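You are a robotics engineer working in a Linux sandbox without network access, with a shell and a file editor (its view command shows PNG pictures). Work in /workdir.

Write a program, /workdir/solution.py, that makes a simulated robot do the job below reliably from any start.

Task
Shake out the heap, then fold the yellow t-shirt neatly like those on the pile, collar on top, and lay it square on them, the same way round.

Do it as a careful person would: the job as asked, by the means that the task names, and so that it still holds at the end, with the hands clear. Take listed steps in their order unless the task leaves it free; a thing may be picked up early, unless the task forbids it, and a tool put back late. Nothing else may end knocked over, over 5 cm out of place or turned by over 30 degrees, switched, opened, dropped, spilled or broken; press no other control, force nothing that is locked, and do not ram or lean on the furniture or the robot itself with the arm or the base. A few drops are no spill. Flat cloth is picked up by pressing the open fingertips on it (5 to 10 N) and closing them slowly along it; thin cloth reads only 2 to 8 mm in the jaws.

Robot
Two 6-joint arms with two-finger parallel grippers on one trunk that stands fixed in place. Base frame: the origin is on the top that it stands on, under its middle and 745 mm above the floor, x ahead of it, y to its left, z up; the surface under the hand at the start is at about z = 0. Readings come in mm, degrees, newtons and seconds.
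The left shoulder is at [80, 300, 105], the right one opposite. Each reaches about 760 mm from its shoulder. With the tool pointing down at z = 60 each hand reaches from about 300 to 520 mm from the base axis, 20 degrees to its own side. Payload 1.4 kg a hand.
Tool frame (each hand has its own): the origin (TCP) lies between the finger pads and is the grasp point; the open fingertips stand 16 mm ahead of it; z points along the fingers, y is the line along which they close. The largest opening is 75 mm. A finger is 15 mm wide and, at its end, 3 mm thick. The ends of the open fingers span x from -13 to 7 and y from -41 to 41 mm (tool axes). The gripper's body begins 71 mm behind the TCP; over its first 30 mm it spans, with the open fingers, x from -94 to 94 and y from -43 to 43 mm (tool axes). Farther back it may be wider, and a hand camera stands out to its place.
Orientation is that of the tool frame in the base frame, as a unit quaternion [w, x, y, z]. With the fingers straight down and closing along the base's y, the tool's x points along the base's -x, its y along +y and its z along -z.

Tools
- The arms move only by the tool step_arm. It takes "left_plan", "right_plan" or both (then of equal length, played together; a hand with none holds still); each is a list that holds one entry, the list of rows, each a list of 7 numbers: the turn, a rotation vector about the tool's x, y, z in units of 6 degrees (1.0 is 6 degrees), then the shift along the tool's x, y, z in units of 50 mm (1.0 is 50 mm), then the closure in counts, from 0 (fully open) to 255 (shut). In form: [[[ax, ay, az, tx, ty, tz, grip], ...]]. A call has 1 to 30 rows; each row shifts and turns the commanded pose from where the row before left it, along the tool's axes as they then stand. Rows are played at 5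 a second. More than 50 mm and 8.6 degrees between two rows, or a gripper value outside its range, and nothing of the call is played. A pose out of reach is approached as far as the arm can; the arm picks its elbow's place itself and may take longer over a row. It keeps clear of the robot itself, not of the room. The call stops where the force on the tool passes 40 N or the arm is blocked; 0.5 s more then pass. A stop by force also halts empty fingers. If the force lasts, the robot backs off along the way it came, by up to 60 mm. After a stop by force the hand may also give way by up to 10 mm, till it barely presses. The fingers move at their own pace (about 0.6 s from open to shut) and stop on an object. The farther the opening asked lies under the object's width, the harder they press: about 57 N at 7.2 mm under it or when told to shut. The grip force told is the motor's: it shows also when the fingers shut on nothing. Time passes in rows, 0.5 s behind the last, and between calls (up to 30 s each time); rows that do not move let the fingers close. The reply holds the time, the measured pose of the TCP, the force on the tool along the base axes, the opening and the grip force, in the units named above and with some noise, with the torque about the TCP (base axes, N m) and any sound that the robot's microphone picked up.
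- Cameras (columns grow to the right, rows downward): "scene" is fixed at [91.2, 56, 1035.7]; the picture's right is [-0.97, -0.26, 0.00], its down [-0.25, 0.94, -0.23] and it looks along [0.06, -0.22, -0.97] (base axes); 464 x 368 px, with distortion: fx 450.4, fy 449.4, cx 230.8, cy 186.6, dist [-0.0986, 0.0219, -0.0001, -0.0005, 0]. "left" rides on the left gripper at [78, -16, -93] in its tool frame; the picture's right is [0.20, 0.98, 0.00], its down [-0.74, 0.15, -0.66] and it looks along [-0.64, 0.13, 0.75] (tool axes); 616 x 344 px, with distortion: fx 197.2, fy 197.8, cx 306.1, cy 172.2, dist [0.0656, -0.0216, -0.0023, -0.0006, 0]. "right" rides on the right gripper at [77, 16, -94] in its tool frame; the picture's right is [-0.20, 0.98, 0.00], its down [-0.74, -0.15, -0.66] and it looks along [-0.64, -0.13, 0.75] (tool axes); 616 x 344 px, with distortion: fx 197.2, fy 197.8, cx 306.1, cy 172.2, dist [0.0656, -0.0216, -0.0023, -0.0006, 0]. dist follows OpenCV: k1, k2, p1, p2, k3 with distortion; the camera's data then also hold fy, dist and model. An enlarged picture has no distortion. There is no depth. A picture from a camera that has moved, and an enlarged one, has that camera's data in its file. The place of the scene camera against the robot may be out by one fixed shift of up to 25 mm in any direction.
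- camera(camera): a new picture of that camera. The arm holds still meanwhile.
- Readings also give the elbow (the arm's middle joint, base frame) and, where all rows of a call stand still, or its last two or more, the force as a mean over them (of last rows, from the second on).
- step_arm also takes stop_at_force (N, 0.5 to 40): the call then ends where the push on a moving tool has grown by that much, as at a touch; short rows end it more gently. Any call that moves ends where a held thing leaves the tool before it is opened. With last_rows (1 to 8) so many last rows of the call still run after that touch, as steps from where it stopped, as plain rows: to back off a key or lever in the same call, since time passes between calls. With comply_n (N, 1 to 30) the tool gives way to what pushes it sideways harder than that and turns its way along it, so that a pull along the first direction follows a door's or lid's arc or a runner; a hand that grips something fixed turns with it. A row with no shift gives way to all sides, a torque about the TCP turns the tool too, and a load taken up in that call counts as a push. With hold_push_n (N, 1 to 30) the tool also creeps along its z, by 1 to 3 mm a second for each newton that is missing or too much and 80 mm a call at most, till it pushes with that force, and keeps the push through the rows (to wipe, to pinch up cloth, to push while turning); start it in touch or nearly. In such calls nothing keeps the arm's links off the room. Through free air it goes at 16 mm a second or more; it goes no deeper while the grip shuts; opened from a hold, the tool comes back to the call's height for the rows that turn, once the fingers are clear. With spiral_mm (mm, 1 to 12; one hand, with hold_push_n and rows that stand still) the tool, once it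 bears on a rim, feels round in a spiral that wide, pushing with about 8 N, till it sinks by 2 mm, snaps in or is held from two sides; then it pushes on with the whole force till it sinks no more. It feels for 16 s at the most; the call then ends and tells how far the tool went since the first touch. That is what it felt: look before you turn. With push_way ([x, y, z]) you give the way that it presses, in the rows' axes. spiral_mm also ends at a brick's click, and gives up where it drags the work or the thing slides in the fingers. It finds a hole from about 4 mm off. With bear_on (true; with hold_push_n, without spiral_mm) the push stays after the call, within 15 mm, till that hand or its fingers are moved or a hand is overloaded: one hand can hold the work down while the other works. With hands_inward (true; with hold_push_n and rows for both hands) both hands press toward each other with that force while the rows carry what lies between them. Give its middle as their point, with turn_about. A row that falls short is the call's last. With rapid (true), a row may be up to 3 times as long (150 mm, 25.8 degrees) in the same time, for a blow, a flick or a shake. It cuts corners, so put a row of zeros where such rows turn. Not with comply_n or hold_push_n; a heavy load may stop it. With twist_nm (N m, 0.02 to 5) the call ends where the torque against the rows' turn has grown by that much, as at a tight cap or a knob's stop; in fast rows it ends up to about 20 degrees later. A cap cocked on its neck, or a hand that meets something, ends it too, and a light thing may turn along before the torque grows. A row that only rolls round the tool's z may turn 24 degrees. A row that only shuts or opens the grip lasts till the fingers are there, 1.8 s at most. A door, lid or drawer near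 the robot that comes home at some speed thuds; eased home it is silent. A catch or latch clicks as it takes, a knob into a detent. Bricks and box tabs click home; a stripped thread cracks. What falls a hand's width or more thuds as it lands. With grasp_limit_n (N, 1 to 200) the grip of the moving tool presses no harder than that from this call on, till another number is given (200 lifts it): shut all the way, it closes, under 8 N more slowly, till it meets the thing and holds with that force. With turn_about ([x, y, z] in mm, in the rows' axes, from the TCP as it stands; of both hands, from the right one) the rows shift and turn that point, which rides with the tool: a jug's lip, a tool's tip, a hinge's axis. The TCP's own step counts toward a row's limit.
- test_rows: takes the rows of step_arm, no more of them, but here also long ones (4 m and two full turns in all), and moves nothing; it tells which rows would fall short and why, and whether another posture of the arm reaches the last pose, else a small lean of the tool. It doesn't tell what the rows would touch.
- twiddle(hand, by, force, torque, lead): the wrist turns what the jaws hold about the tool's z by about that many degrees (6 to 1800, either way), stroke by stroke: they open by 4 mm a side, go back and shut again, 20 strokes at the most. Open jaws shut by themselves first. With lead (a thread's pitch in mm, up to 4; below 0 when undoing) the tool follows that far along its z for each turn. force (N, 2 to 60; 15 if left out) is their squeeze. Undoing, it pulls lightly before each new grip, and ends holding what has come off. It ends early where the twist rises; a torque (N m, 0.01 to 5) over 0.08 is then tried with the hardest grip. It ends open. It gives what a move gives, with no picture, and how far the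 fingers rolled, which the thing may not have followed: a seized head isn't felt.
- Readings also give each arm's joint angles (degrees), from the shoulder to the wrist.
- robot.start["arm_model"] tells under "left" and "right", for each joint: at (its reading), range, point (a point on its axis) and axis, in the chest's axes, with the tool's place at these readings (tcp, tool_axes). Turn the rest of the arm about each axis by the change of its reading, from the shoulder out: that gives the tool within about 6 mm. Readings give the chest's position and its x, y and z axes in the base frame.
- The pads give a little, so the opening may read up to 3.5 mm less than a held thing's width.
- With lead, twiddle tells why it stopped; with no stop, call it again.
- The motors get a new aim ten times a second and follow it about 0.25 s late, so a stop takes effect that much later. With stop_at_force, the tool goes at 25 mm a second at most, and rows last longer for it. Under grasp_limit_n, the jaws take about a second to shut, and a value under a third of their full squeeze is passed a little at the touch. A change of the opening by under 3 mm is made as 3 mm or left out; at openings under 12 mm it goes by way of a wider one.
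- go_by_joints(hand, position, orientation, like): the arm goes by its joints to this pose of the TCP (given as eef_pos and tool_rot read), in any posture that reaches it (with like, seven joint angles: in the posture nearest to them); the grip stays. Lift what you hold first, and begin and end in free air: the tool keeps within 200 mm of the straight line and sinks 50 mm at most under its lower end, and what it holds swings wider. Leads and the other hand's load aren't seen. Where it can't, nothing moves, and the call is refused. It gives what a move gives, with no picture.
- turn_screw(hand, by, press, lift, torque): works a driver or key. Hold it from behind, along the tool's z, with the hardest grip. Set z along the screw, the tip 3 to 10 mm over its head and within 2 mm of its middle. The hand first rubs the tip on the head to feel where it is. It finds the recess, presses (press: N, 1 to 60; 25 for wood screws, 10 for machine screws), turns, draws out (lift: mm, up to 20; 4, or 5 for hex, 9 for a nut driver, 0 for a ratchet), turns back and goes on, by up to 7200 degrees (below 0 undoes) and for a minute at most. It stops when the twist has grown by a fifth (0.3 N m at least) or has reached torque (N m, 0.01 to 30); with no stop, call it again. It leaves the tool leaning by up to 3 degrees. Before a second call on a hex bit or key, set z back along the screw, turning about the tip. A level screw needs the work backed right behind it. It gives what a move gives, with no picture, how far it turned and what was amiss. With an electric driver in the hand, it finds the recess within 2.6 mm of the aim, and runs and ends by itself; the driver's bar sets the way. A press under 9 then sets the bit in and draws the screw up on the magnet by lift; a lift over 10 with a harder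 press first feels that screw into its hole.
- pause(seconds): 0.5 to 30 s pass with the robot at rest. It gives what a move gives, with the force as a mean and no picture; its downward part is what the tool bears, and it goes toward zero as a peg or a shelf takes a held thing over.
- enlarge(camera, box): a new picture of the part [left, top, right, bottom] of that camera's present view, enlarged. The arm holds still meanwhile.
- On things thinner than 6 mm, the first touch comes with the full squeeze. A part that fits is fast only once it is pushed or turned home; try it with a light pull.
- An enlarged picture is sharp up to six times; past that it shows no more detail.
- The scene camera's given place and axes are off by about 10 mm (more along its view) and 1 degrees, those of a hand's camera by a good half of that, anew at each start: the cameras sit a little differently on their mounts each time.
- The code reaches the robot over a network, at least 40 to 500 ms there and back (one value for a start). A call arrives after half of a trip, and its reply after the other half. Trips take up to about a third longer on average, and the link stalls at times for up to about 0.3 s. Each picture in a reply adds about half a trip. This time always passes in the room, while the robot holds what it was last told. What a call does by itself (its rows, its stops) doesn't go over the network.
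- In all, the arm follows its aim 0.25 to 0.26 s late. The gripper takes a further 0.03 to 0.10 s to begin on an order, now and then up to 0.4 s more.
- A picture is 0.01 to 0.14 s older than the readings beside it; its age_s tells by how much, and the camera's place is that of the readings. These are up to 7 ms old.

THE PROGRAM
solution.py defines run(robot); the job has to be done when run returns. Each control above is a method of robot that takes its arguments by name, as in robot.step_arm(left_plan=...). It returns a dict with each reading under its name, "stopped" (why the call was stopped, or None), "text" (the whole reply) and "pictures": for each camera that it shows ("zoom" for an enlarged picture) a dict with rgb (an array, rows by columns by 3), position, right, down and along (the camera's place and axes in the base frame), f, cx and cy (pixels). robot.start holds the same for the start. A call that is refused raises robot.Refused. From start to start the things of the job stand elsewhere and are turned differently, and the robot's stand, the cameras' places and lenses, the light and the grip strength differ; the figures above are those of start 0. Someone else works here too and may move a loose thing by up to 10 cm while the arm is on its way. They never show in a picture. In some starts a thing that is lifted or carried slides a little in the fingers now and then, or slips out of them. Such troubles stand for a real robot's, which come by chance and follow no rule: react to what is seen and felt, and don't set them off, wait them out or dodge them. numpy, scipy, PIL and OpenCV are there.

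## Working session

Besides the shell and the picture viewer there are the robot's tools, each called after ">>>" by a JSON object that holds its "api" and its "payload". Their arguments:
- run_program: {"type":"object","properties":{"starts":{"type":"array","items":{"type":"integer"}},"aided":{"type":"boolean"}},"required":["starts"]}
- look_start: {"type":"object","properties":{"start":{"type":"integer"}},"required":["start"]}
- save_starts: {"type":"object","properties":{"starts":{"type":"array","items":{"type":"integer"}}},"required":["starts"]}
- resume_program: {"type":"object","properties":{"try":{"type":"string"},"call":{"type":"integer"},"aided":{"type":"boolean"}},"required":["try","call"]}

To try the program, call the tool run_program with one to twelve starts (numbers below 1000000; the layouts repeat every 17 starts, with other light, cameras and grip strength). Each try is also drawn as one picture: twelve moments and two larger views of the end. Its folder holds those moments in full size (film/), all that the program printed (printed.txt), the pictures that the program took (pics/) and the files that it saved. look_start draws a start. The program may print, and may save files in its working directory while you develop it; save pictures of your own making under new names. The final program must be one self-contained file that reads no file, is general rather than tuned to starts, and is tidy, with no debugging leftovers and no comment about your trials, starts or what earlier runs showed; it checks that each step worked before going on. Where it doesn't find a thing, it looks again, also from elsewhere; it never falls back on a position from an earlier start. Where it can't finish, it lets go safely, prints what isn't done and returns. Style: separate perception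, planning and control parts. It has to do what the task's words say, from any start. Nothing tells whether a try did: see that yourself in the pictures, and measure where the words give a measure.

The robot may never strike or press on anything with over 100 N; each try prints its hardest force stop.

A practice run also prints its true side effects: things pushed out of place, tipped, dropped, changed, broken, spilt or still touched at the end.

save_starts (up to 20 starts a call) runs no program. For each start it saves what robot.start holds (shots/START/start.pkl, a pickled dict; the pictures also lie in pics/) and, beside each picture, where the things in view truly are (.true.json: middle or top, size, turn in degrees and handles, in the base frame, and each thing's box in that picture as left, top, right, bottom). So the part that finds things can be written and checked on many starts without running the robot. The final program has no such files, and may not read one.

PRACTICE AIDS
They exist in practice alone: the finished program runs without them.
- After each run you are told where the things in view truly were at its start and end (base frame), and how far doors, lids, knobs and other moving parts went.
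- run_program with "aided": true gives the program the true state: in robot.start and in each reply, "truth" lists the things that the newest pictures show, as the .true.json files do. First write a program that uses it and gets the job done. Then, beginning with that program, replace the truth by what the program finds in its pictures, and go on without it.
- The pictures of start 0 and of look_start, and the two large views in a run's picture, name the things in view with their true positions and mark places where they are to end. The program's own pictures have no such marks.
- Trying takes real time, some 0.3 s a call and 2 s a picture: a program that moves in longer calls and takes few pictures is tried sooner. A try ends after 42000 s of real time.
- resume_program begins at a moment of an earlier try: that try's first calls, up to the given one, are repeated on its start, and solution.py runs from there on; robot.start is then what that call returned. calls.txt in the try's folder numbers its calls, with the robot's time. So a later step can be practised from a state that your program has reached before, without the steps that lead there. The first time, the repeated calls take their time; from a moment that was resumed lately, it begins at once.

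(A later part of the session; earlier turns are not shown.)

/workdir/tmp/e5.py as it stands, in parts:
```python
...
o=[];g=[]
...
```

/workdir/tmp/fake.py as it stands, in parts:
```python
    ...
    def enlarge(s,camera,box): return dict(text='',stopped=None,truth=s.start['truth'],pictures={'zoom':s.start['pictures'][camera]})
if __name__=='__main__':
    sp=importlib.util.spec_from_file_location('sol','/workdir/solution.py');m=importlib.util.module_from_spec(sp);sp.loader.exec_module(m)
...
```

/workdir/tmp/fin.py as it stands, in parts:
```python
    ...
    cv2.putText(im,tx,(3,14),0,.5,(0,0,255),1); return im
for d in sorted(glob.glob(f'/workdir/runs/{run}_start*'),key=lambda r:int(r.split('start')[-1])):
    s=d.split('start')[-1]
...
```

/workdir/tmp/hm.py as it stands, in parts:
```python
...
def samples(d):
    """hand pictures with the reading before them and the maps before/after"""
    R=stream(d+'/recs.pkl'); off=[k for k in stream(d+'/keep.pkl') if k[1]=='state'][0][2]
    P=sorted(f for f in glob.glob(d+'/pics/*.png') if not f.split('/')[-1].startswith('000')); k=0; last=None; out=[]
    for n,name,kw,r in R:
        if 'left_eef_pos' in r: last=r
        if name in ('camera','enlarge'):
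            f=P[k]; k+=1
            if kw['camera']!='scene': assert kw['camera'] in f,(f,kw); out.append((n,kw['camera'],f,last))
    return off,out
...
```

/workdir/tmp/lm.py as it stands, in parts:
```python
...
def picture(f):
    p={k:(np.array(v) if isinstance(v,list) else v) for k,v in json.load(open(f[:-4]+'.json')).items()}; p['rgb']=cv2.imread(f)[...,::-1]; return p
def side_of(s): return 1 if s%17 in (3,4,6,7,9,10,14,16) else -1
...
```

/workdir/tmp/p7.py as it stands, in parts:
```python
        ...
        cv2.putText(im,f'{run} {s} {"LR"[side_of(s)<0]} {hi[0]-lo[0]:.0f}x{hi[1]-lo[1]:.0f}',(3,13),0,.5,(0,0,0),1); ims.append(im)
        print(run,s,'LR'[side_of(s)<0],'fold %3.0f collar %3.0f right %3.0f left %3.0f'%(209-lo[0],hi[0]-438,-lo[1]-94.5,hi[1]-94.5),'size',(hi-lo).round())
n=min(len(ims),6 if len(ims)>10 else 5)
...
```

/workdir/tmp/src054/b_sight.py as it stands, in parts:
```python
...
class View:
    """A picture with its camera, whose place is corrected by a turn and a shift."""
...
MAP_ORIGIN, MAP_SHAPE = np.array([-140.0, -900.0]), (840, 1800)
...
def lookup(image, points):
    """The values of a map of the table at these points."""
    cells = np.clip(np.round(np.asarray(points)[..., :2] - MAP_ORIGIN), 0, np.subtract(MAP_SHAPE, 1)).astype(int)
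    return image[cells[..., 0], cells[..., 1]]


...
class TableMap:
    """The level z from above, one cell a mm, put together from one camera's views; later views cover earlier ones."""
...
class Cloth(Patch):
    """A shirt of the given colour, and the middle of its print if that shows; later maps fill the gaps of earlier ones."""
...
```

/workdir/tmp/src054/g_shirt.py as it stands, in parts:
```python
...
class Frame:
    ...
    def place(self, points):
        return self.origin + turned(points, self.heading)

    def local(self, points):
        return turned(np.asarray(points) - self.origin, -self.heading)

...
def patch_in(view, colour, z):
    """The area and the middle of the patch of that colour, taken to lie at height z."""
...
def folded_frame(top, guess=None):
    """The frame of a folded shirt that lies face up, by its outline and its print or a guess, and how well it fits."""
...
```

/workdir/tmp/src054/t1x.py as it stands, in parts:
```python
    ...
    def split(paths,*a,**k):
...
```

>>> {"api": "run_program", "payload": {"starts": [273,274,281,283,285,286,287,288,289,292,293,295]}}

```text
start 273: the program ran to its end; ended at 482 s after 328 calls; force stops 1, the hardest at 44 N; side effects: none; picture: runs/054_start273/film.png
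truly, at the start (base frame, mm): yellow t-shirt middle [217.0, -106.0, 28.0], its own corners (two of the hem, then the upper outer ends) [[277.0, -133.0, 2.0], [261.0, -42.0, 2.0], [234.0, -11.0, 1.0], [250.0, -194.0, 1.0]], the middle of its top edge [121.0, -72.0, 2.0], 21% lying open; folded pink t-shirt middle [385.0, -597.0, 39.0], turned 109.0 degrees; folded green t-shirt middle [376.0, -607.0, 18.0], turned 106.0 degrees; shirt board middle [382.0, -603.0, 4.0], turned 108.0 degrees
truly, at the end (base frame, mm): yellow t-shirt middle [392.0, -592.0, 66.0], its own corners (two of the hem, then the upper outer ends) [[315.0, -644.0, 56.0], [285.0, -570.0, 54.0], [379.0, -649.0, 64.0], [347.0, -572.0, 68.0]], the middle of its top edge [272.0, -598.0, 51.0], 25% lying open; folded pink t-shirt middle [379.0, -595.0, 39.0], turned 100.0 degrees; folded green t-shirt middle [368.0, -608.0, 18.0], turned 98.0 degrees; shirt board middle [374.0, -602.0, 4.0], turned 99.0 degrees
The shirt lies folded on the pile.

start 274: the program ran to its end; ended at 417 s after 291 calls; force stops 0; side effects: none; picture: runs/054_start274/film.png
truly, at the start (base frame, mm): yellow t-shirt middle [227.0, -41.0, 28.0], its own corners (two of the hem, then the upper outer ends) [[288.0, -63.0, 2.0], [266.0, 26.0, 2.0], [237.0, 55.0, 1.0], [265.0, -126.0, 1.0]], the middle of its top edge [128.0, -13.0, 2.0], 21% lying open; folded pink t-shirt middle [316.0, -535.0, 39.0], turned 67.0 degrees; folded green t-shirt middle [307.0, -540.0, 18.0], turned 65.0 degrees; shirt board middle [310.0, -538.0, 4.0], turned 66.0 degrees
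truly, at the end (base frame, mm): yellow t-shirt middle [312.0, -544.0, 68.0], its own corners (two of the hem, then the upper outer ends) [[225.0, -535.0, 51.0], [257.0, -495.0, 56.0], [265.0, -590.0, 69.0], [294.0, -497.0, 71.0]], the middle of its top edge [202.0, -501.0, 51.0], 23% lying open; folded pink t-shirt middle [299.0, -535.0, 39.0], turned 70.0 degrees; folded green t-shirt middle [290.0, -540.0, 18.0], turned 67.0 degrees; shirt board middle [292.0, -539.0, 4.0], turned 68.0 degrees
The shirt lies folded on the pile.

start 281: the program ran to its end; ended at 582 s after 366 calls; force stops 1, the hardest at 40 N; side effects: none; picture: runs/054_start281/film.png
truly, at the start (base frame, mm): yellow t-shirt middle [258.0, 33.0, 28.0], its own corners (two of the hem, then the upper outer ends) [[205.0, 72.0, 2.0], [202.0, -20.0, 2.0], [222.0, -56.0, 1.0], [245.0, 126.0, 1.0]], the middle of its top edge [345.0, -20.0, 2.0], 21% lying open
truly, at the end (base frame, mm): yellow t-shirt middle [60.0, 586.0, 64.0], its own corners (two of the hem, then the upper outer ends) [[162.0, 612.0, 55.0], [151.0, 530.0, 57.0], [89.0, 639.0, 62.0], [110.0, 514.0, 75.0]], the middle of its top edge [168.0, 588.0, 51.0], 25% lying open
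The shirt lies folded on the pile.

start 283: the program ran to its end; ended at 460 s after 307 calls; force stops 1, the hardest at 40 N; side effects: none; picture: runs/054_start283/film.png
truly, at the start (base frame, mm): yellow t-shirt middle [179.0, -80.0, 28.0], its own corners (two of the hem, then the upper outer ends) [[244.0, -88.0, 2.0], [202.0, -7.0, 2.0], [168.0, 15.0, 1.0], [236.0, -155.0, 1.0]], the middle of its top edge [77.0, -76.0, 2.0], 20% lying open; folded pink t-shirt middle [346.0, -551.0, 39.0], turned 90.0 degrees; folded green t-shirt middle [336.0, -553.0, 18.0], turned 87.0 degrees; shirt board middle [340.0, -555.0, 4.0], turned 88.0 degrees
truly, at the end (base frame, mm): yellow t-shirt middle [353.0, -554.0, 67.0], its own corners (two of the hem, then the upper outer ends) [[269.0, -585.0, 64.0], [259.0, -522.0, 52.0], [317.0, -604.0, 69.0], [304.0, -541.0, 78.0]], the middle of its top edge [238.0, -540.0, 51.0], 24% lying open; folded pink t-shirt middle [334.0, -551.0, 39.0], turned 90.0 degrees; folded green t-shirt middle [324.0, -555.0, 18.0], turned 87.0 degrees; shirt board middle [329.0, -557.0, 4.0], turned 89.0 degrees
The shirt lies folded on the pile.

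start 285: the program ran to its end; ended at 429 s after 300 calls; force stops 0; side effects: none; picture: runs/054_start285/film.png
truly, at the start (base frame, mm): yellow t-shirt middle [180.0, -20.0, 28.0], its own corners (two of the hem, then the upper outer ends) [[241.0, -44.0, 2.0], [222.0, 46.0, 2.0], [194.0, 76.0, 1.0], [216.0, -106.0, 1.0]], the middle of its top edge [83.0, 10.0, 2.0], 20% lying open; folded pink t-shirt middle [403.0, -598.0, 39.0], turned 60.0 degrees; folded green t-shirt middle [395.0, -601.0, 18.0], turned 58.0 degrees; shirt board middle [396.0, -599.0, 4.0], turned 59.0 degrees
truly, at the end (base frame, mm): yellow t-shirt middle [413.0, -603.0, 67.0], its own corners (two of the hem, then the upper outer ends) [[325.0, -617.0, 52.0], [339.0, -543.0, 58.0], [346.0, -601.0, 75.0], [399.0, -594.0, 73.0]], the middle of its top edge [311.0, -538.0, 51.0], 26% lying open; folded pink t-shirt middle [402.0, -600.0, 39.0], turned 69.0 degrees; folded green t-shirt middle [392.0, -605.0, 18.0], turned 66.0 degrees; shirt board middle [395.0, -603.0, 4.0], turned 67.0 degrees
The shirt lies folded on the pile.

start 286: the program ran to its end; ended at 478 s after 331 calls; force stops 0; side effects: none; picture: runs/054_start286/film.png
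truly, at the start (base frame, mm): yellow t-shirt middle [235.0, 43.0, 28.0], its own corners (two of the hem, then the upper outer ends) [[171.0, 58.0, 2.0], [203.0, -28.0, 2.0], [235.0, -54.0, 1.0], [187.0, 123.0, 1.0]], the middle of its top edge [336.0, 26.0, 2.0], 20% lying open
truly, at the end (base frame, mm): yellow t-shirt middle [60.0, 566.0, 63.0], its own corners (two of the hem, then the upper outer ends) [[145.0, 646.0, 54.0], [152.0, 519.0, 60.0], [85.0, 620.0, 68.0], [133.0, 532.0, 70.0]], the middle of its top edge [174.0, 568.0, 51.0], 28% lying open
The shirt lies folded on the pile.

start 287: the program ran to its end; ended at 401 s after 265 calls; force stops 0; side effects: none; picture: runs/054_start287/film.png
truly, at the start (base frame, mm): yellow t-shirt middle [225.0, 96.0, 28.0], its own corners (two of the hem, then the upper outer ends) [[290.0, 99.0, 2.0], [235.0, 173.0, 2.0], [198.0, 189.0, 1.0], [293.0, 32.0, 1.0]], the middle of its top edge [123.0, 84.0, 2.0], 21% lying open; folded pink t-shirt middle [394.0, -455.0, 39.0], turned 105.0 degrees; folded green t-shirt middle [384.0, -467.0, 18.0], turned 102.0 degrees; shirt board middle [390.0, -460.0, 4.0], turned 104.0 degrees
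truly, at the end (base frame, mm): yellow t-shirt middle [394.0, -452.0, 63.0], its own corners (two of the hem, then the upper outer ends) [[320.0, -513.0, 56.0], [279.0, -431.0, 54.0], [373.0, -501.0, 65.0], [323.0, -432.0, 66.0]], the middle of its top edge [284.0, -473.0, 51.0], 27% lying open; folded pink t-shirt middle [391.0, -451.0, 39.0], turned 107.0 degrees; folded green t-shirt middle [381.0, -463.0, 18.0], turned 104.0 degrees; shirt board middle [387.0, -458.0, 4.0], turned 106.0 degrees
The shirt lies folded on the pile.

start 288: the program ran to its end; ended at 498 s after 306 calls; force stops 0; side effects: none; picture: runs/054_start288/film.png
truly, at the start (base frame, mm): yellow t-shirt middle [342.0, 52.0, 28.0], its own corners (two of the hem, then the upper outer ends) [[277.0, 62.0, 2.0], [316.0, -21.0, 2.0], [350.0, -44.0, 1.0], [288.0, 128.0, 1.0]], the middle of its top edge [443.0, 44.0, 2.0], 20% lying open; shirt board middle [154.0, 582.0, 4.0], turned -97.0 degrees
truly, at the end (base frame, mm): yellow t-shirt middle [140.0, 578.0, 66.0], its own corners (two of the hem, then the upper outer ends) [[217.0, 666.0, 53.0], [239.0, 510.0, 57.0], [151.0, 617.0, 60.0], [207.0, 544.0, 68.0]], the middle of its top edge [242.0, 552.0, 59.0], 27% lying open; folded pink t-shirt middle [148.0, 581.0, 39.0], turned -87.0 degrees; folded green t-shirt middle [159.0, 588.0, 18.0], turned -90.0 degrees
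The shirt lies folded on the pile.

start 289: the program ran to its end; ended at 509 s after 320 calls; force stops 0; side effects: none; picture: runs/054_start289/film.png
truly, at the start (base frame, mm): yellow t-shirt middle [237.0, -42.0, 28.0], its own corners (two of the hem, then the upper outer ends) [[299.0, -62.0, 2.0], [273.0, 26.0, 2.0], [243.0, 54.0, 1.0], [279.0, -126.0, 1.0]], the middle of its top edge [137.0, -19.0, 2.0], 21% lying open; folded pink t-shirt middle [345.0, -627.0, 39.0], turned 105.0 degrees; folded green t-shirt middle [335.0, -640.0, 18.0], turned 102.0 degrees; shirt board middle [341.0, -633.0, 4.0], turned 103.0 degrees
truly, at the end (base frame, mm): yellow t-shirt middle [346.0, -618.0, 65.0], its own corners (two of the hem, then the upper outer ends) [[253.0, -662.0, 52.0], [256.0, -565.0, 55.0], [290.0, -652.0, 64.0], [312.0, -584.0, 69.0]], the middle of its top edge [234.0, -626.0, 51.0], 26% lying open; folded pink t-shirt middle [345.0, -621.0, 39.0], turned 91.0 degrees; folded green t-shirt middle [334.0, -625.0, 18.0], turned 88.0 degrees; shirt board middle [339.0, -627.0, 4.0], turned 90.0 degrees
The shirt lies folded on the pile.

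start 292: the program ran to its end; ended at 450 s after 312 calls; force stops 0; side effects: none; picture: runs/054_start292/film.png
truly, at the start (base frame, mm): yellow t-shirt middle [270.0, 39.0, 28.0], its own corners (two of the hem, then the upper outer ends) [[205.0, 37.0, 2.0], [259.0, -38.0, 2.0], [296.0, -54.0, 1.0], [203.0, 104.0, 1.0]], the middle of its top edge [372.0, 50.0, 2.0], 20% lying open; folded pink t-shirt middle [94.0, 536.0, 39.0], turned -92.0 degrees; folded green t-shirt middle [104.0, 537.0, 18.0], turned -95.0 degrees; shirt board middle [100.0, 540.0, 4.0], turned -93.0 degrees
truly, at the end (base frame, mm): yellow t-shirt middle [97.0, 530.0, 64.0], its own corners (two of the hem, then the upper outer ends) [[179.0, 593.0, 51.0], [186.0, 479.0, 55.0], [136.0, 574.0, 66.0], [181.0, 517.0, 51.0]], the middle of its top edge [207.0, 547.0, 51.0], 27% lying open; folded pink t-shirt middle [110.0, 531.0, 39.0], turned -83.0 degrees; folded green t-shirt middle [121.0, 541.0, 18.0], turned -86.0 degrees
The shirt lies folded on the pile.

start 293: the program ran to its end; ended at 552 s after 370 calls; force stops 0; side effects: none; picture: runs/054_start293/film.png
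truly, at the start (base frame, mm): yellow t-shirt middle [233.0, 14.0, 28.0], its own corners (two of the hem, then the upper outer ends) [[169.0, 4.0, 2.0], [231.0, -64.0, 2.0], [270.0, -76.0, 1.0], [159.0, 70.0, 1.0]], the middle of its top edge [333.0, 36.0, 2.0], 21% lying open; folded pink t-shirt middle [76.0, 579.0, 39.0], turned -92.0 degrees; folded green t-shirt middle [86.0, 580.0, 18.0], turned -95.0 degrees; shirt board middle [81.0, 583.0, 4.0], turned -93.0 degrees
truly, at the end (base frame, mm): yellow t-shirt middle [62.0, 584.0, 66.0], its own corners (two of the hem, then the upper outer ends) [[143.0, 641.0, 54.0], [115.0, 544.0, 57.0], [88.0, 622.0, 69.0], [126.0, 552.0, 68.0]], the middle of its top edge [166.0, 564.0, 51.0], 26% lying open
The shirt lies folded on the pile.

start 295: the program ran to its end; ended at 461 s after 327 calls; force stops 0; side effects: none; picture: runs/054_start295/film.png
truly, at the start (base frame, mm): yellow t-shirt middle [320.0, 35.0, 28.0], its own corners (two of the hem, then the upper outer ends) [[264.0, 70.0, 2.0], [267.0, -22.0, 2.0], [288.0, -57.0, 1.0], [301.0, 126.0, 1.0]], the middle of its top edge [410.0, -14.0, 2.0], 20% lying open; folded pink t-shirt middle [183.0, 564.0, 39.0], turned -59.0 degrees; folded green t-shirt middle [188.0, 569.0, 18.0], turned -61.0 degrees; shirt board middle [185.0, 571.0, 4.0], turned -60.0 degrees
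truly, at the end (base frame, mm): yellow t-shirt middle [206.0, 549.0, 64.0], its own corners (two of the hem, then the upper outer ends) [[281.0, 628.0, 58.0], [318.0, 535.0, 56.0], [209.0, 617.0, 65.0], [290.0, 556.0, 63.0]], the middle of its top edge [303.0, 585.0, 55.0], 26% lying open; folded pink t-shirt middle [206.0, 560.0, 39.0], turned -63.0 degrees; folded green t-shirt middle [212.0, 566.0, 18.0], turned -66.0 degrees; shirt board middle [208.0, 568.0, 4.0], turned -64.0 degrees
The shirt lies folded on the pile.
```

```bash
cd /workdir; ls runs/054_start273 runs/054_start273/film; ls runs/054_start273/pics | grep png | tr '\n' ' '; echo; ls runs/054_start281/pics | grep png | tr '\n' ' '; grep -v "step_arm$\|camera$\|enlarge$\|go_by_joints$" runs/054_start273/calls.txt | head; cat runs/054_start273/printed.txt | head -c 600; cat $(ls runs/054_start273/pics/*.json | tail -1) | head -c 900
```

```text
runs/054_start273:
calls.txt
film
film.png
pics
printed.txt
solution.py

runs/054_start273/film:
00_0s.png
01_29s.png
02_65s.png
03_99s.png
04_136s.png
05_185s.png
06_252s.png
07_309s.png
08_366s.png
09_403s.png
10_432s.png
11_482s.png
000_left.png 000_right.png 000_scene.png 005_left.png 006_right.png 008_right.png 011_scene.png 013_zoom.png 020_zoom.png 030_zoom.png 036_zoom.png 042_zoom.png 055_zoom.png 061_zoom.png 071_zoom.png 079_right.png 081_scene.png 082_zoom.png 086_scene.png 101_scene.png 102_zoom.png 103_zoom.png 104_zoom.png 105_zoom.png 107_left.png 110_left.png 112_left.png 114_left.png 116_left.png 119_left.png 121_left.png 123_left.png 125_left.png 129_right.png 131_right.png 134_right.png 136_right.png 138_right.png 140_right.png 142_right.png 145_right.png 147_right.png 149_scene.png 150_zoom.png 151_zoom.png 152_zoom.png 153_zoom.png 155_scene.png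 166_scene.png 167_zoom.png 168_zoom.png 169_zoom.png 170_zoom.png 171_zoom.png 172_zoom.png 174_left.png 176_left.png 178_left.png 181_left.png 183_left.png 185_left.png 187_left.png 191_right.png 193_right.png 195_right.png 197_right.png 199_right.png 201_right.png 204_right.png 206_scene.png 207_zoom.png 208_zoom.png 209_zoom.png 210_zoom.png 212_scene.png 223_scene.png 224_zoom.png 225_zoom.png 226_zoom.png 227_zoom.png 229_scene.png 240_scene.png 241_zoom.png 242_zoom.png 243_zoom.png 244_zoom.png 246_scene.png 266_scene.png 267_zoom.png 268_zoom.png 269_zoom.png 270_zoom.png 272_scene.png 292_scene.png 293_zoom.png 294_zoom.png 296_right.png 309_scene.png 310_zoom.png 311_zoom.png 313_scene.png 327_scene.png 328_zoom.png 329_zoom.png 331_scene.png 332_zoom.png 333_zoom.png 347_right.png 363_right.png 
000_left.png 000_right.png 000_scene.png 005_left.png 006_right.png 008_left.png 011_scene.png 017_zoom.png 023_zoom.png 033_zoom.png 042_zoom.png 057_zoom.png 066_left.png 068_left.png 071_scene.png 072_zoom.png 075_scene.png 091_scene.png 092_zoom.png 093_zoom.png 094_zoom.png 095_zoom.png 097_left.png 101_left.png 103_left.png 105_left.png 108_left.png 110_left.png 112_left.png 114_left.png 117_left.png 119_left.png 123_right.png 125_right.png 127_right.png 129_right.png 132_right.png 134_right.png 136_right.png 138_right.png 140_right.png 143_scene.png 144_zoom.png 145_zoom.png 146_zoom.png 147_zoom.png 149_left.png 153_scene.png 164_scene.png 165_zoom.png 166_zoom.png 167_zoom.png 168_zoom.png 170_left.png 173_right.png 177_left.png 179_left.png 181_left.png 183_left.png 185_left.png 188_left.png 190_left.png 193_right.png 195_right.png 197_right.png 199_right.png 202_right.png 204_right.png 206_right.png 208_scene.png 209_zoom.png 210_zoom.png 211_zoom.png 212_zoom.png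 214_left.png 217_right.png 221_scene.png 234_scene.png 235_zoom.png 236_zoom.png 237_zoom.png 238_zoom.png 240_right.png 243_scene.png 253_scene.png 254_zoom.png 255_zoom.png 256_zoom.png 257_zoom.png 260_scene.png 271_scene.png 272_zoom.png 274_left.png 282_left.png 298_scene.png 299_zoom.png 300_zoom.png 302_left.png 304_scene.png 315_scene.png 316_zoom.png 317_zoom.png 319_left.png 321_scene.png 322_zoom.png 323_zoom.png 325_left.png 337_scene.png 338_zoom.png 339_zoom.png 352_left.png 368_left.png 380_left.png 392_left.png 403_left.png The shirt lies folded on the pile.
{"position": [343.3, -398.0, 430.1], "right": [0.3631, -0.6218, 0.6939], "down": [-0.9232, -0.1392, 0.3582], "along": [-0.1261, -0.7708, -0.6246], "f": 197.2, "cx": 306.1, "cy": 172.2, "fy": 197.8, "dist": [0.0656, -0.0216, -0.0023, -0.0006, 0], "model": "radial", "age_s": 0.037}
```

View /workdir/runs/054_start274/film.png

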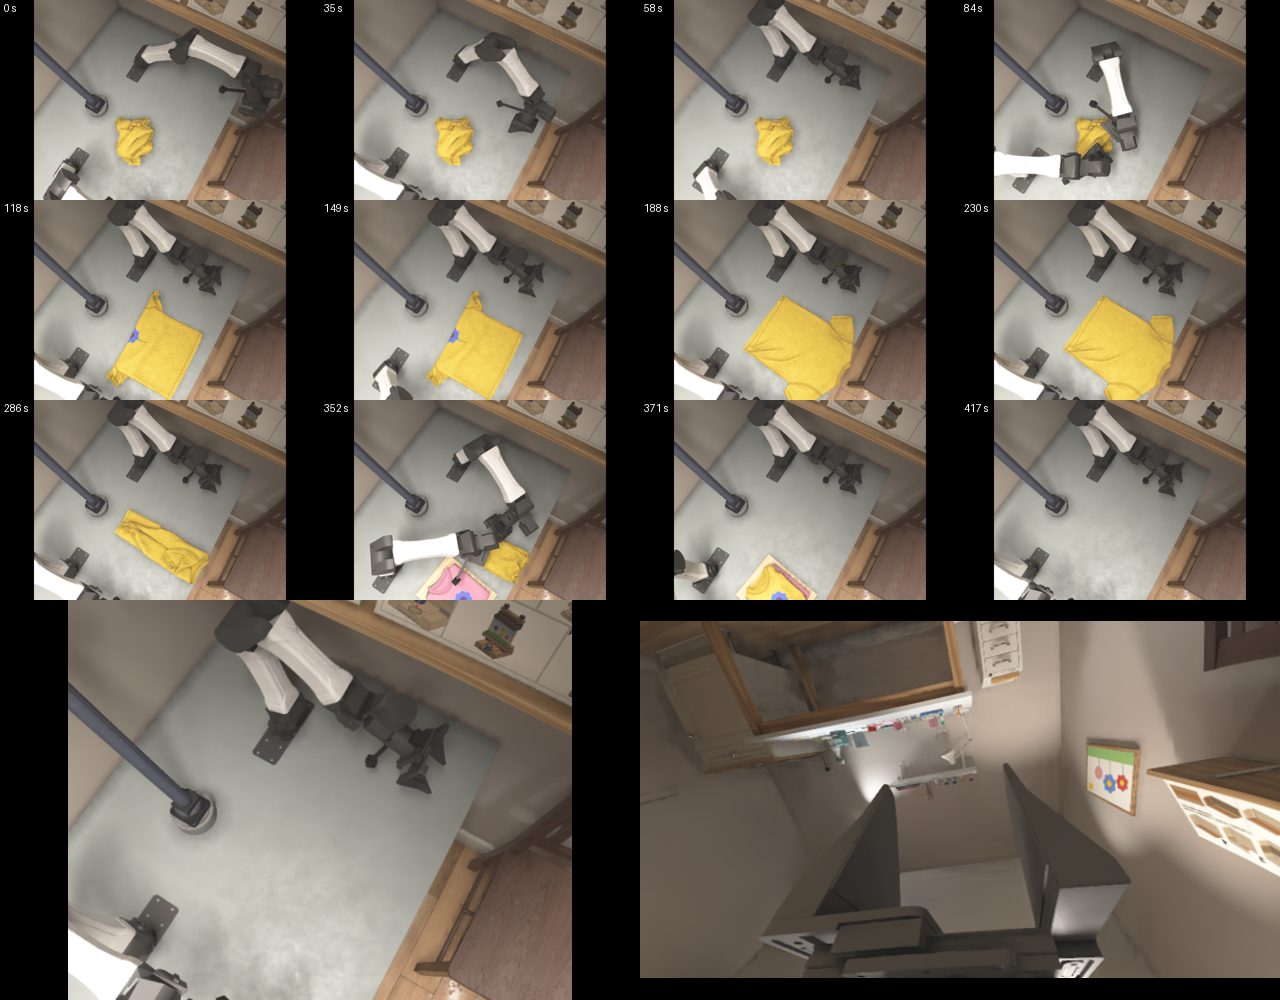

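```bash
cd /workdir/tmp; cat > t7.py <<'EOF'
# t7.py RUNS : tops from the pictures of a tidy build (uncalibrated cameras, pink before and yellow after from the same camera)
from lm import *
import os
def looks(d):
    G=[]
    for f in sorted(glob.glob(d+'/pics/*.png'),key=lambda f:int(os.path.basename(f).split('_')[0])):
        n,k=os.path.basename(f)[:-4].split('_'); n=int(n)
        if k=='scene' or not G or (k!='zoom' and (G[-1]['hand'] or len(G[-1]['scene'])<2 or n-G[-1]['n']>5)): G.append(dict(scene=[],hand=[],n=n))
        G[-1]['scene' if k in('scene','zoom') else 'hand'].append(f); G[-1]['n']=n
    return [g for g in G if len(g['scene'])>1 or g['hand']]
def mp(g,key,z): return TableMap([View(picture(f)) for f in g[key]],z)
def cut(t,F,sc,u=(475,170),w=135):
    U,W=np.meshgrid(np.arange(*u,-1/sc),np.arange(w,-w,-1/sc),indexing='ij')
    P=(F.place(np.stack([U,W],-1))-MAP_ORIGIN).astype(np.float32); return cv2.remap(t.rgb[...,::-1].copy(),P[...,1],P[...,0],cv2.INTER_CUBIC)
if __name__=='__main__':
  sc=1.3; ims=[]; homes=[]
  for run in sys.argv[1].split(','):
   for d in sorted(glob.glob(f'/workdir/runs/{run}_start*'),key=lambda r:(side_of(int(r.split('start')[-1])),int(r.split('start')[-1]))):
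    s=int(d.split('start')[-1]); A=looks(d); G=[g for g in A if g['scene']]
    k=len(G)-1
    while patch_in(View(picture(G[k]['scene'][0])),pink,44.)[0]<14000: k-=1
    after=[g for g in G[k+1:]]; same=[i for i in range(len(after)-1) if after[i+1]['n']-after[i]['n']<9]; g=after[same[0]+1] if same else after[0]
    key='scene'; p=Cloth([mp(G[k],key,44.)],pink); t=mp(g,key,66.); y=Cloth([t])
    if (not lookup(p.seen,p.outline).mean()>.97 or not lookup(y.seen,y.outline).mean()>.97) and G[k]['hand'] and g['hand']:
        key='hand'; p=Cloth([mp(G[k],key,44.)],pink); t=mp(g,key,66.); y=Cloth([t])
    F,fit=folded_frame(p); o=F.local(y.outline); lo,hi=o.min(0),o.max(0); q=F.local(p.outline); pl,ph=q.min(0),q.max(0)
    im=cut(t,F,sc); px=lambda q:(int((135-q[1])*sc),int((475-q[0])*sc)); cv2.rectangle(im,px((438,94.5)),px((209,-94.5)),(0,0,255),1)
    cv2.putText(im,f'{run} {s} {"LR"[side_of(s)<0]} {hi[0]-lo[0]:.0f}x{hi[1]-lo[1]:.0f} {key} tucks {same[0] if same else "?"}',(3,13),0,.5,(0,0,0),1); ims.append(im)
    print(run,s,'LR'[side_of(s)<0],key,'fold %3.0f collar %3.0f right %3.0f left %3.0f'%(209-lo[0],hi[0]-438,-lo[1]-94.5,hi[1]-94.5),'size',(hi-lo).round(),'pink',(ph-pl).round(),round(fit,2))
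    h=cv2.imread(A[-1]['hand'][-1]); cv2.putText(h,str(s),(3,18),0,.6,(0,0,255),2); homes.append(h)
  for L,n,name in ((ims,6,'a'),(homes,3,'c')):
    while len(L)%n: L.append(L[0]*0)
    cv2.imwrite(name+'.png',np.vstack([np.hstack(L[i:i+n]) for i in range(0,len(L),n)]))
EOF
time python t7.py 054
```

```text
054 273 R scene fold   6 collar  -4 right -10 left  -4 size [231. 175.] pink [218. 181.] 0.96
054 274 R hand fold  11 collar  -9 right -16 left -12 size [231. 161.] pink [211. 175.] 0.86
054 283 R scene fold   7 collar  -6 right  -3 left  -7 size [230. 179.] pink [220. 186.] 0.99
054 285 R scene fold  -0 collar   3 right   2 left   1 size [231. 192.] pink [224. 185.] 0.99
054 287 R scene fold  -2 collar   7 right  -2 left   5 size [234. 192.] pink [226. 193.] 1.0
054 289 R scene fold  -3 collar  13 right   9 left   1 size [238. 198.] pink [225. 186.] 1.0
054 281 L scene fold  -4 collar  -2 right  -2 left  -2 size [223. 184.] pink [217. 179.] 0.96
054 286 L hand fold -12 collar  -8 right   4 left   2 size [209. 195.] pink [211. 178.] 0.88
054 288 L hand fold  -6 collar   7 right   2 left  13 size [230. 204.] pink [213. 176.] 0.91
054 292 L scene fold   6 collar  -3 right  10 left  12 size [233. 212.] pink [224. 183.] 1.0
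054 293 L scene fold  -1 collar   8 right   1 left  11 size [236. 200.] pink [221. 183.] 0.99
054 295 L scene fold   3 collar   3 right  20 left  -6 size [235. 203.] pink [226. 187.] 1.0
real	0m28.593s
user	0m27.043s
sys	0m2.279s
```

View /workdir/tmp/a.png

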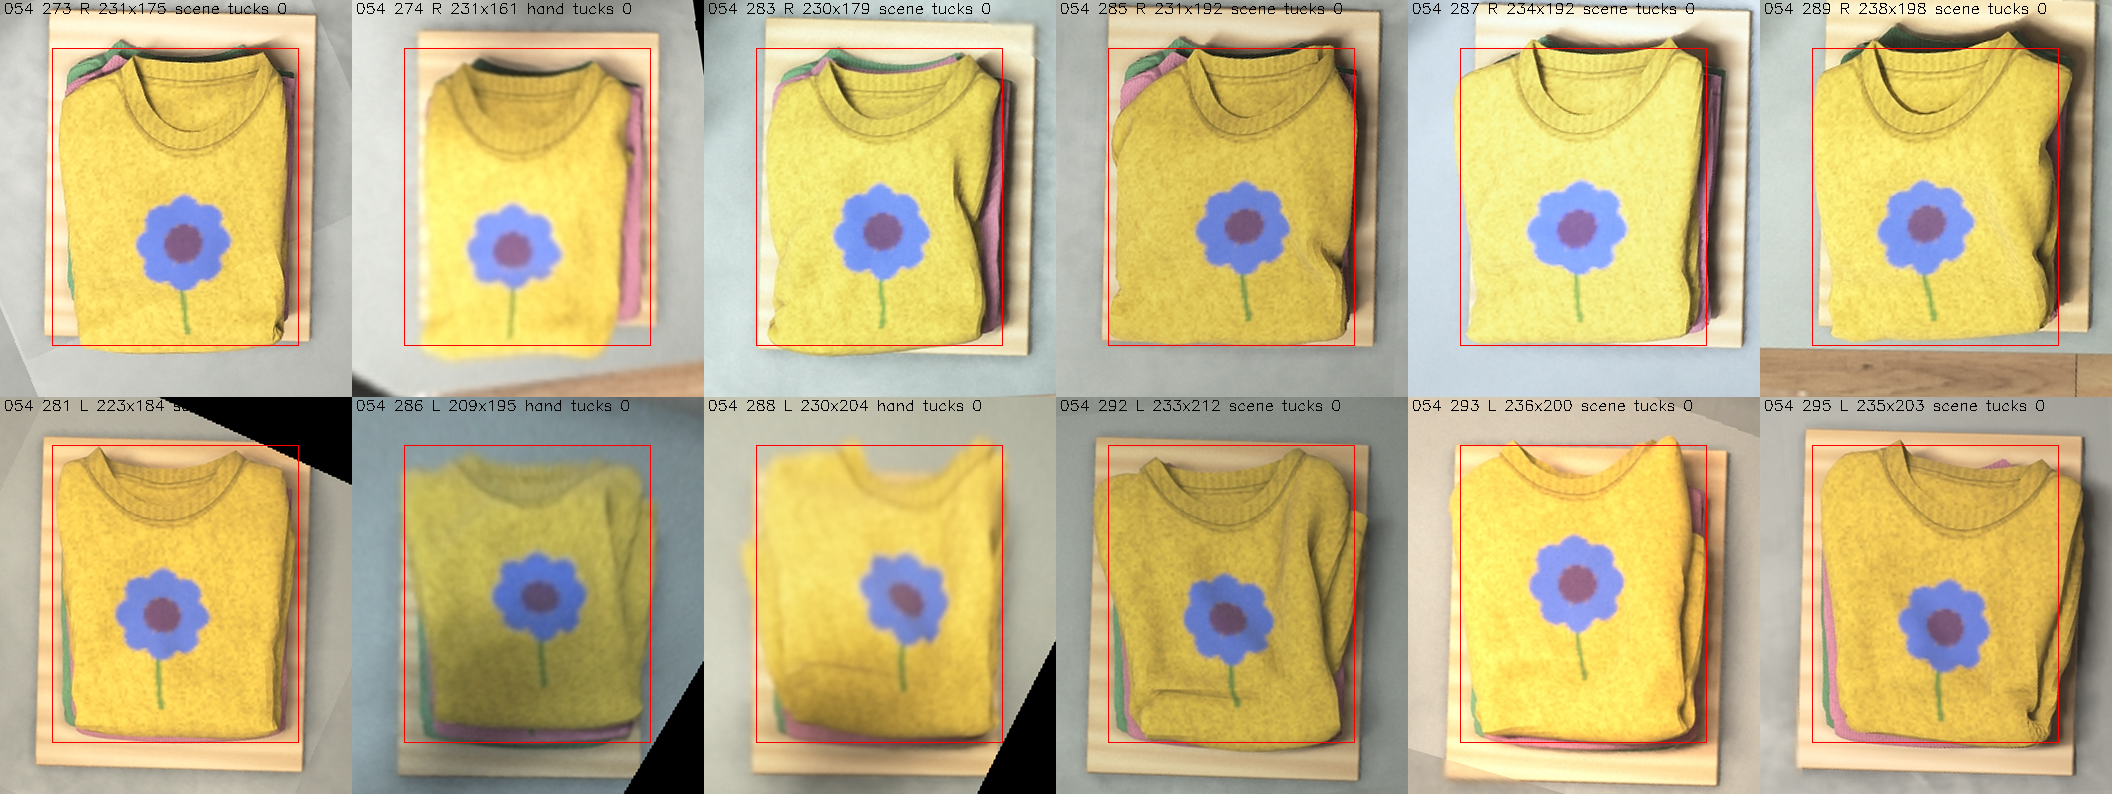

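```bash
cd /workdir; wc -l src/*.py solution.py; cat tmp/t7.py; ls; ls tries 2>/dev/null | tail -15
```

```text
    65 src/a_head.py
   178 src/b_sight.py
   345 src/c_reach.py
    41 src/ctl0.py
   157 src/d_calib.py
    89 src/dev.py
   132 src/e_arms.py
   189 src/f_station.py
   157 src/g_shirt.py
   284 src/h_moves.py
   671 src/i_plans.py
   329 src/j_job.py
    30 src/kin.py
    15 src/resume.py
    63 src/t1exp.py
    28 src/t1x.py
    38 src/x_ops.py
  2435 solution.py
  5246 total
# t7.py RUNS : tops from the pictures of a tidy build (uncalibrated cameras, pink before and yellow after from the same camera)
from lm import *
import os
def looks(d):
    G=[]
    for f in sorted(glob.glob(d+'/pics/*.png'),key=lambda f:int(os.path.basename(f).split('_')[0])):
        n,k=os.path.basename(f)[:-4].split('_'); n=int(n)
        if k=='scene' or not G or (k!='zoom' and (G[-1]['hand'] or len(G[-1]['scene'])<2 or n-G[-1]['n']>5)): G.append(dict(scene=[],hand=[],n=n))
        G[-1]['scene' if k in('scene','zoom') else 'hand'].append(f); G[-1]['n']=n
    return [g for g in G if len(g['scene'])>1 or g['hand']]
def mp(g,key,z): return TableMap([View(picture(f)) for f in g[key]],z)
def cut(t,F,sc,u=(475,170),w=135):
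    U,W=np.meshgrid(np.arange(*u,-1/sc),np.arange(w,-w,-1/sc),indexing='ij')
    P=(F.place(np.stack([U,W],-1))-MAP_ORIGIN).astype(np.float32); return cv2.remap(t.rgb[...,::-1].copy(),P[...,1],P[...,0],cv2.INTER_CUBIC)
if __name__=='__main__':
  sc=1.3; ims=[]; homes=[]
  for run in sys.argv[1].split(','):
   for d in sorted(glob.glob(f'/workdir/runs/{run}_start*'),key=lambda r:(side_of(int(r.split('start')[-1])),int(r.split('start')[-1]))):
    s=int(d.split('start')[-1]); A=looks(d); G=[g for g in A if g['scene']]
    k=len(G)-1
    while patch_in(View(picture(G[k]['scene'][0])),pink,44.)[0]<14000: k-=1
    after=[g for g in G[k+1:]]; same=[i for i in range(len(after)-1) if after[i+1]['n']-after[i]['n']<9]; g=after[same[0]+1] if same else after[0]
    key='scene'; p=Cloth([mp(G[k],key,44.)],pink); t=mp(g,key,66.); y=Cloth([t])
    if (not lookup(p.seen,p.outline).mean()>.97 or not lookup(y.seen,y.outline).mean()>.97) and G[k]['hand'] and g['hand']:
        key='hand'; p=Cloth([mp(G[k],key,44.)],pink); t=mp(g,key,66.); y=Cloth([t])
    F,fit=folded_frame(p); o=F.local(y.outline); lo,hi=o.min(0),o.max(0); q=F.local(p.outline); pl,ph=q.min(0),q.max(0)
    im=cut(t,F,sc); px=lambda q:(int((135-q[1])*sc),int((475-q[0])*sc)); cv2.rectangle(im,px((438,94.5)),px((209,-94.5)),(0,0,255),1)
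    cv2.putText(im,f'{run} {s} {"LR"[side_of(s)<0]} {hi[0]-lo[0]:.0f}x{hi[1]-lo[1]:.0f} {key} tucks {same[0] if same else "?"}',(3,13),0,.5,(0,0,0),1); ims.append(im)
    print(run,s,'LR'[side_of(s)<0],key,'fold %3.0f collar %3.0f right %3.0f left %3.0f'%(209-lo[0],hi[0]-438,-lo[1]-94.5,hi[1]-94.5),'size',(hi-lo).round(),'pink',(ph-pl).round(),round(fit,2))
    h=cv2.imread(A[-1]['hand'][-1]); cv2.putText(h,str(s),(3,18),0,.6,(0,0,255),2); homes.append(h)
  for L,n,name in ((ims,6,'a'),(homes,3,'c')):
    while len(L)%n: L.append(L[0]*0)
    cv2.imwrite(name+'.png',np.vstack([np.hstack(L[i:i+n]) for i in range(0,len(L),n)]))
pics
runs
shots
solution.py
src
start0
tmp
```

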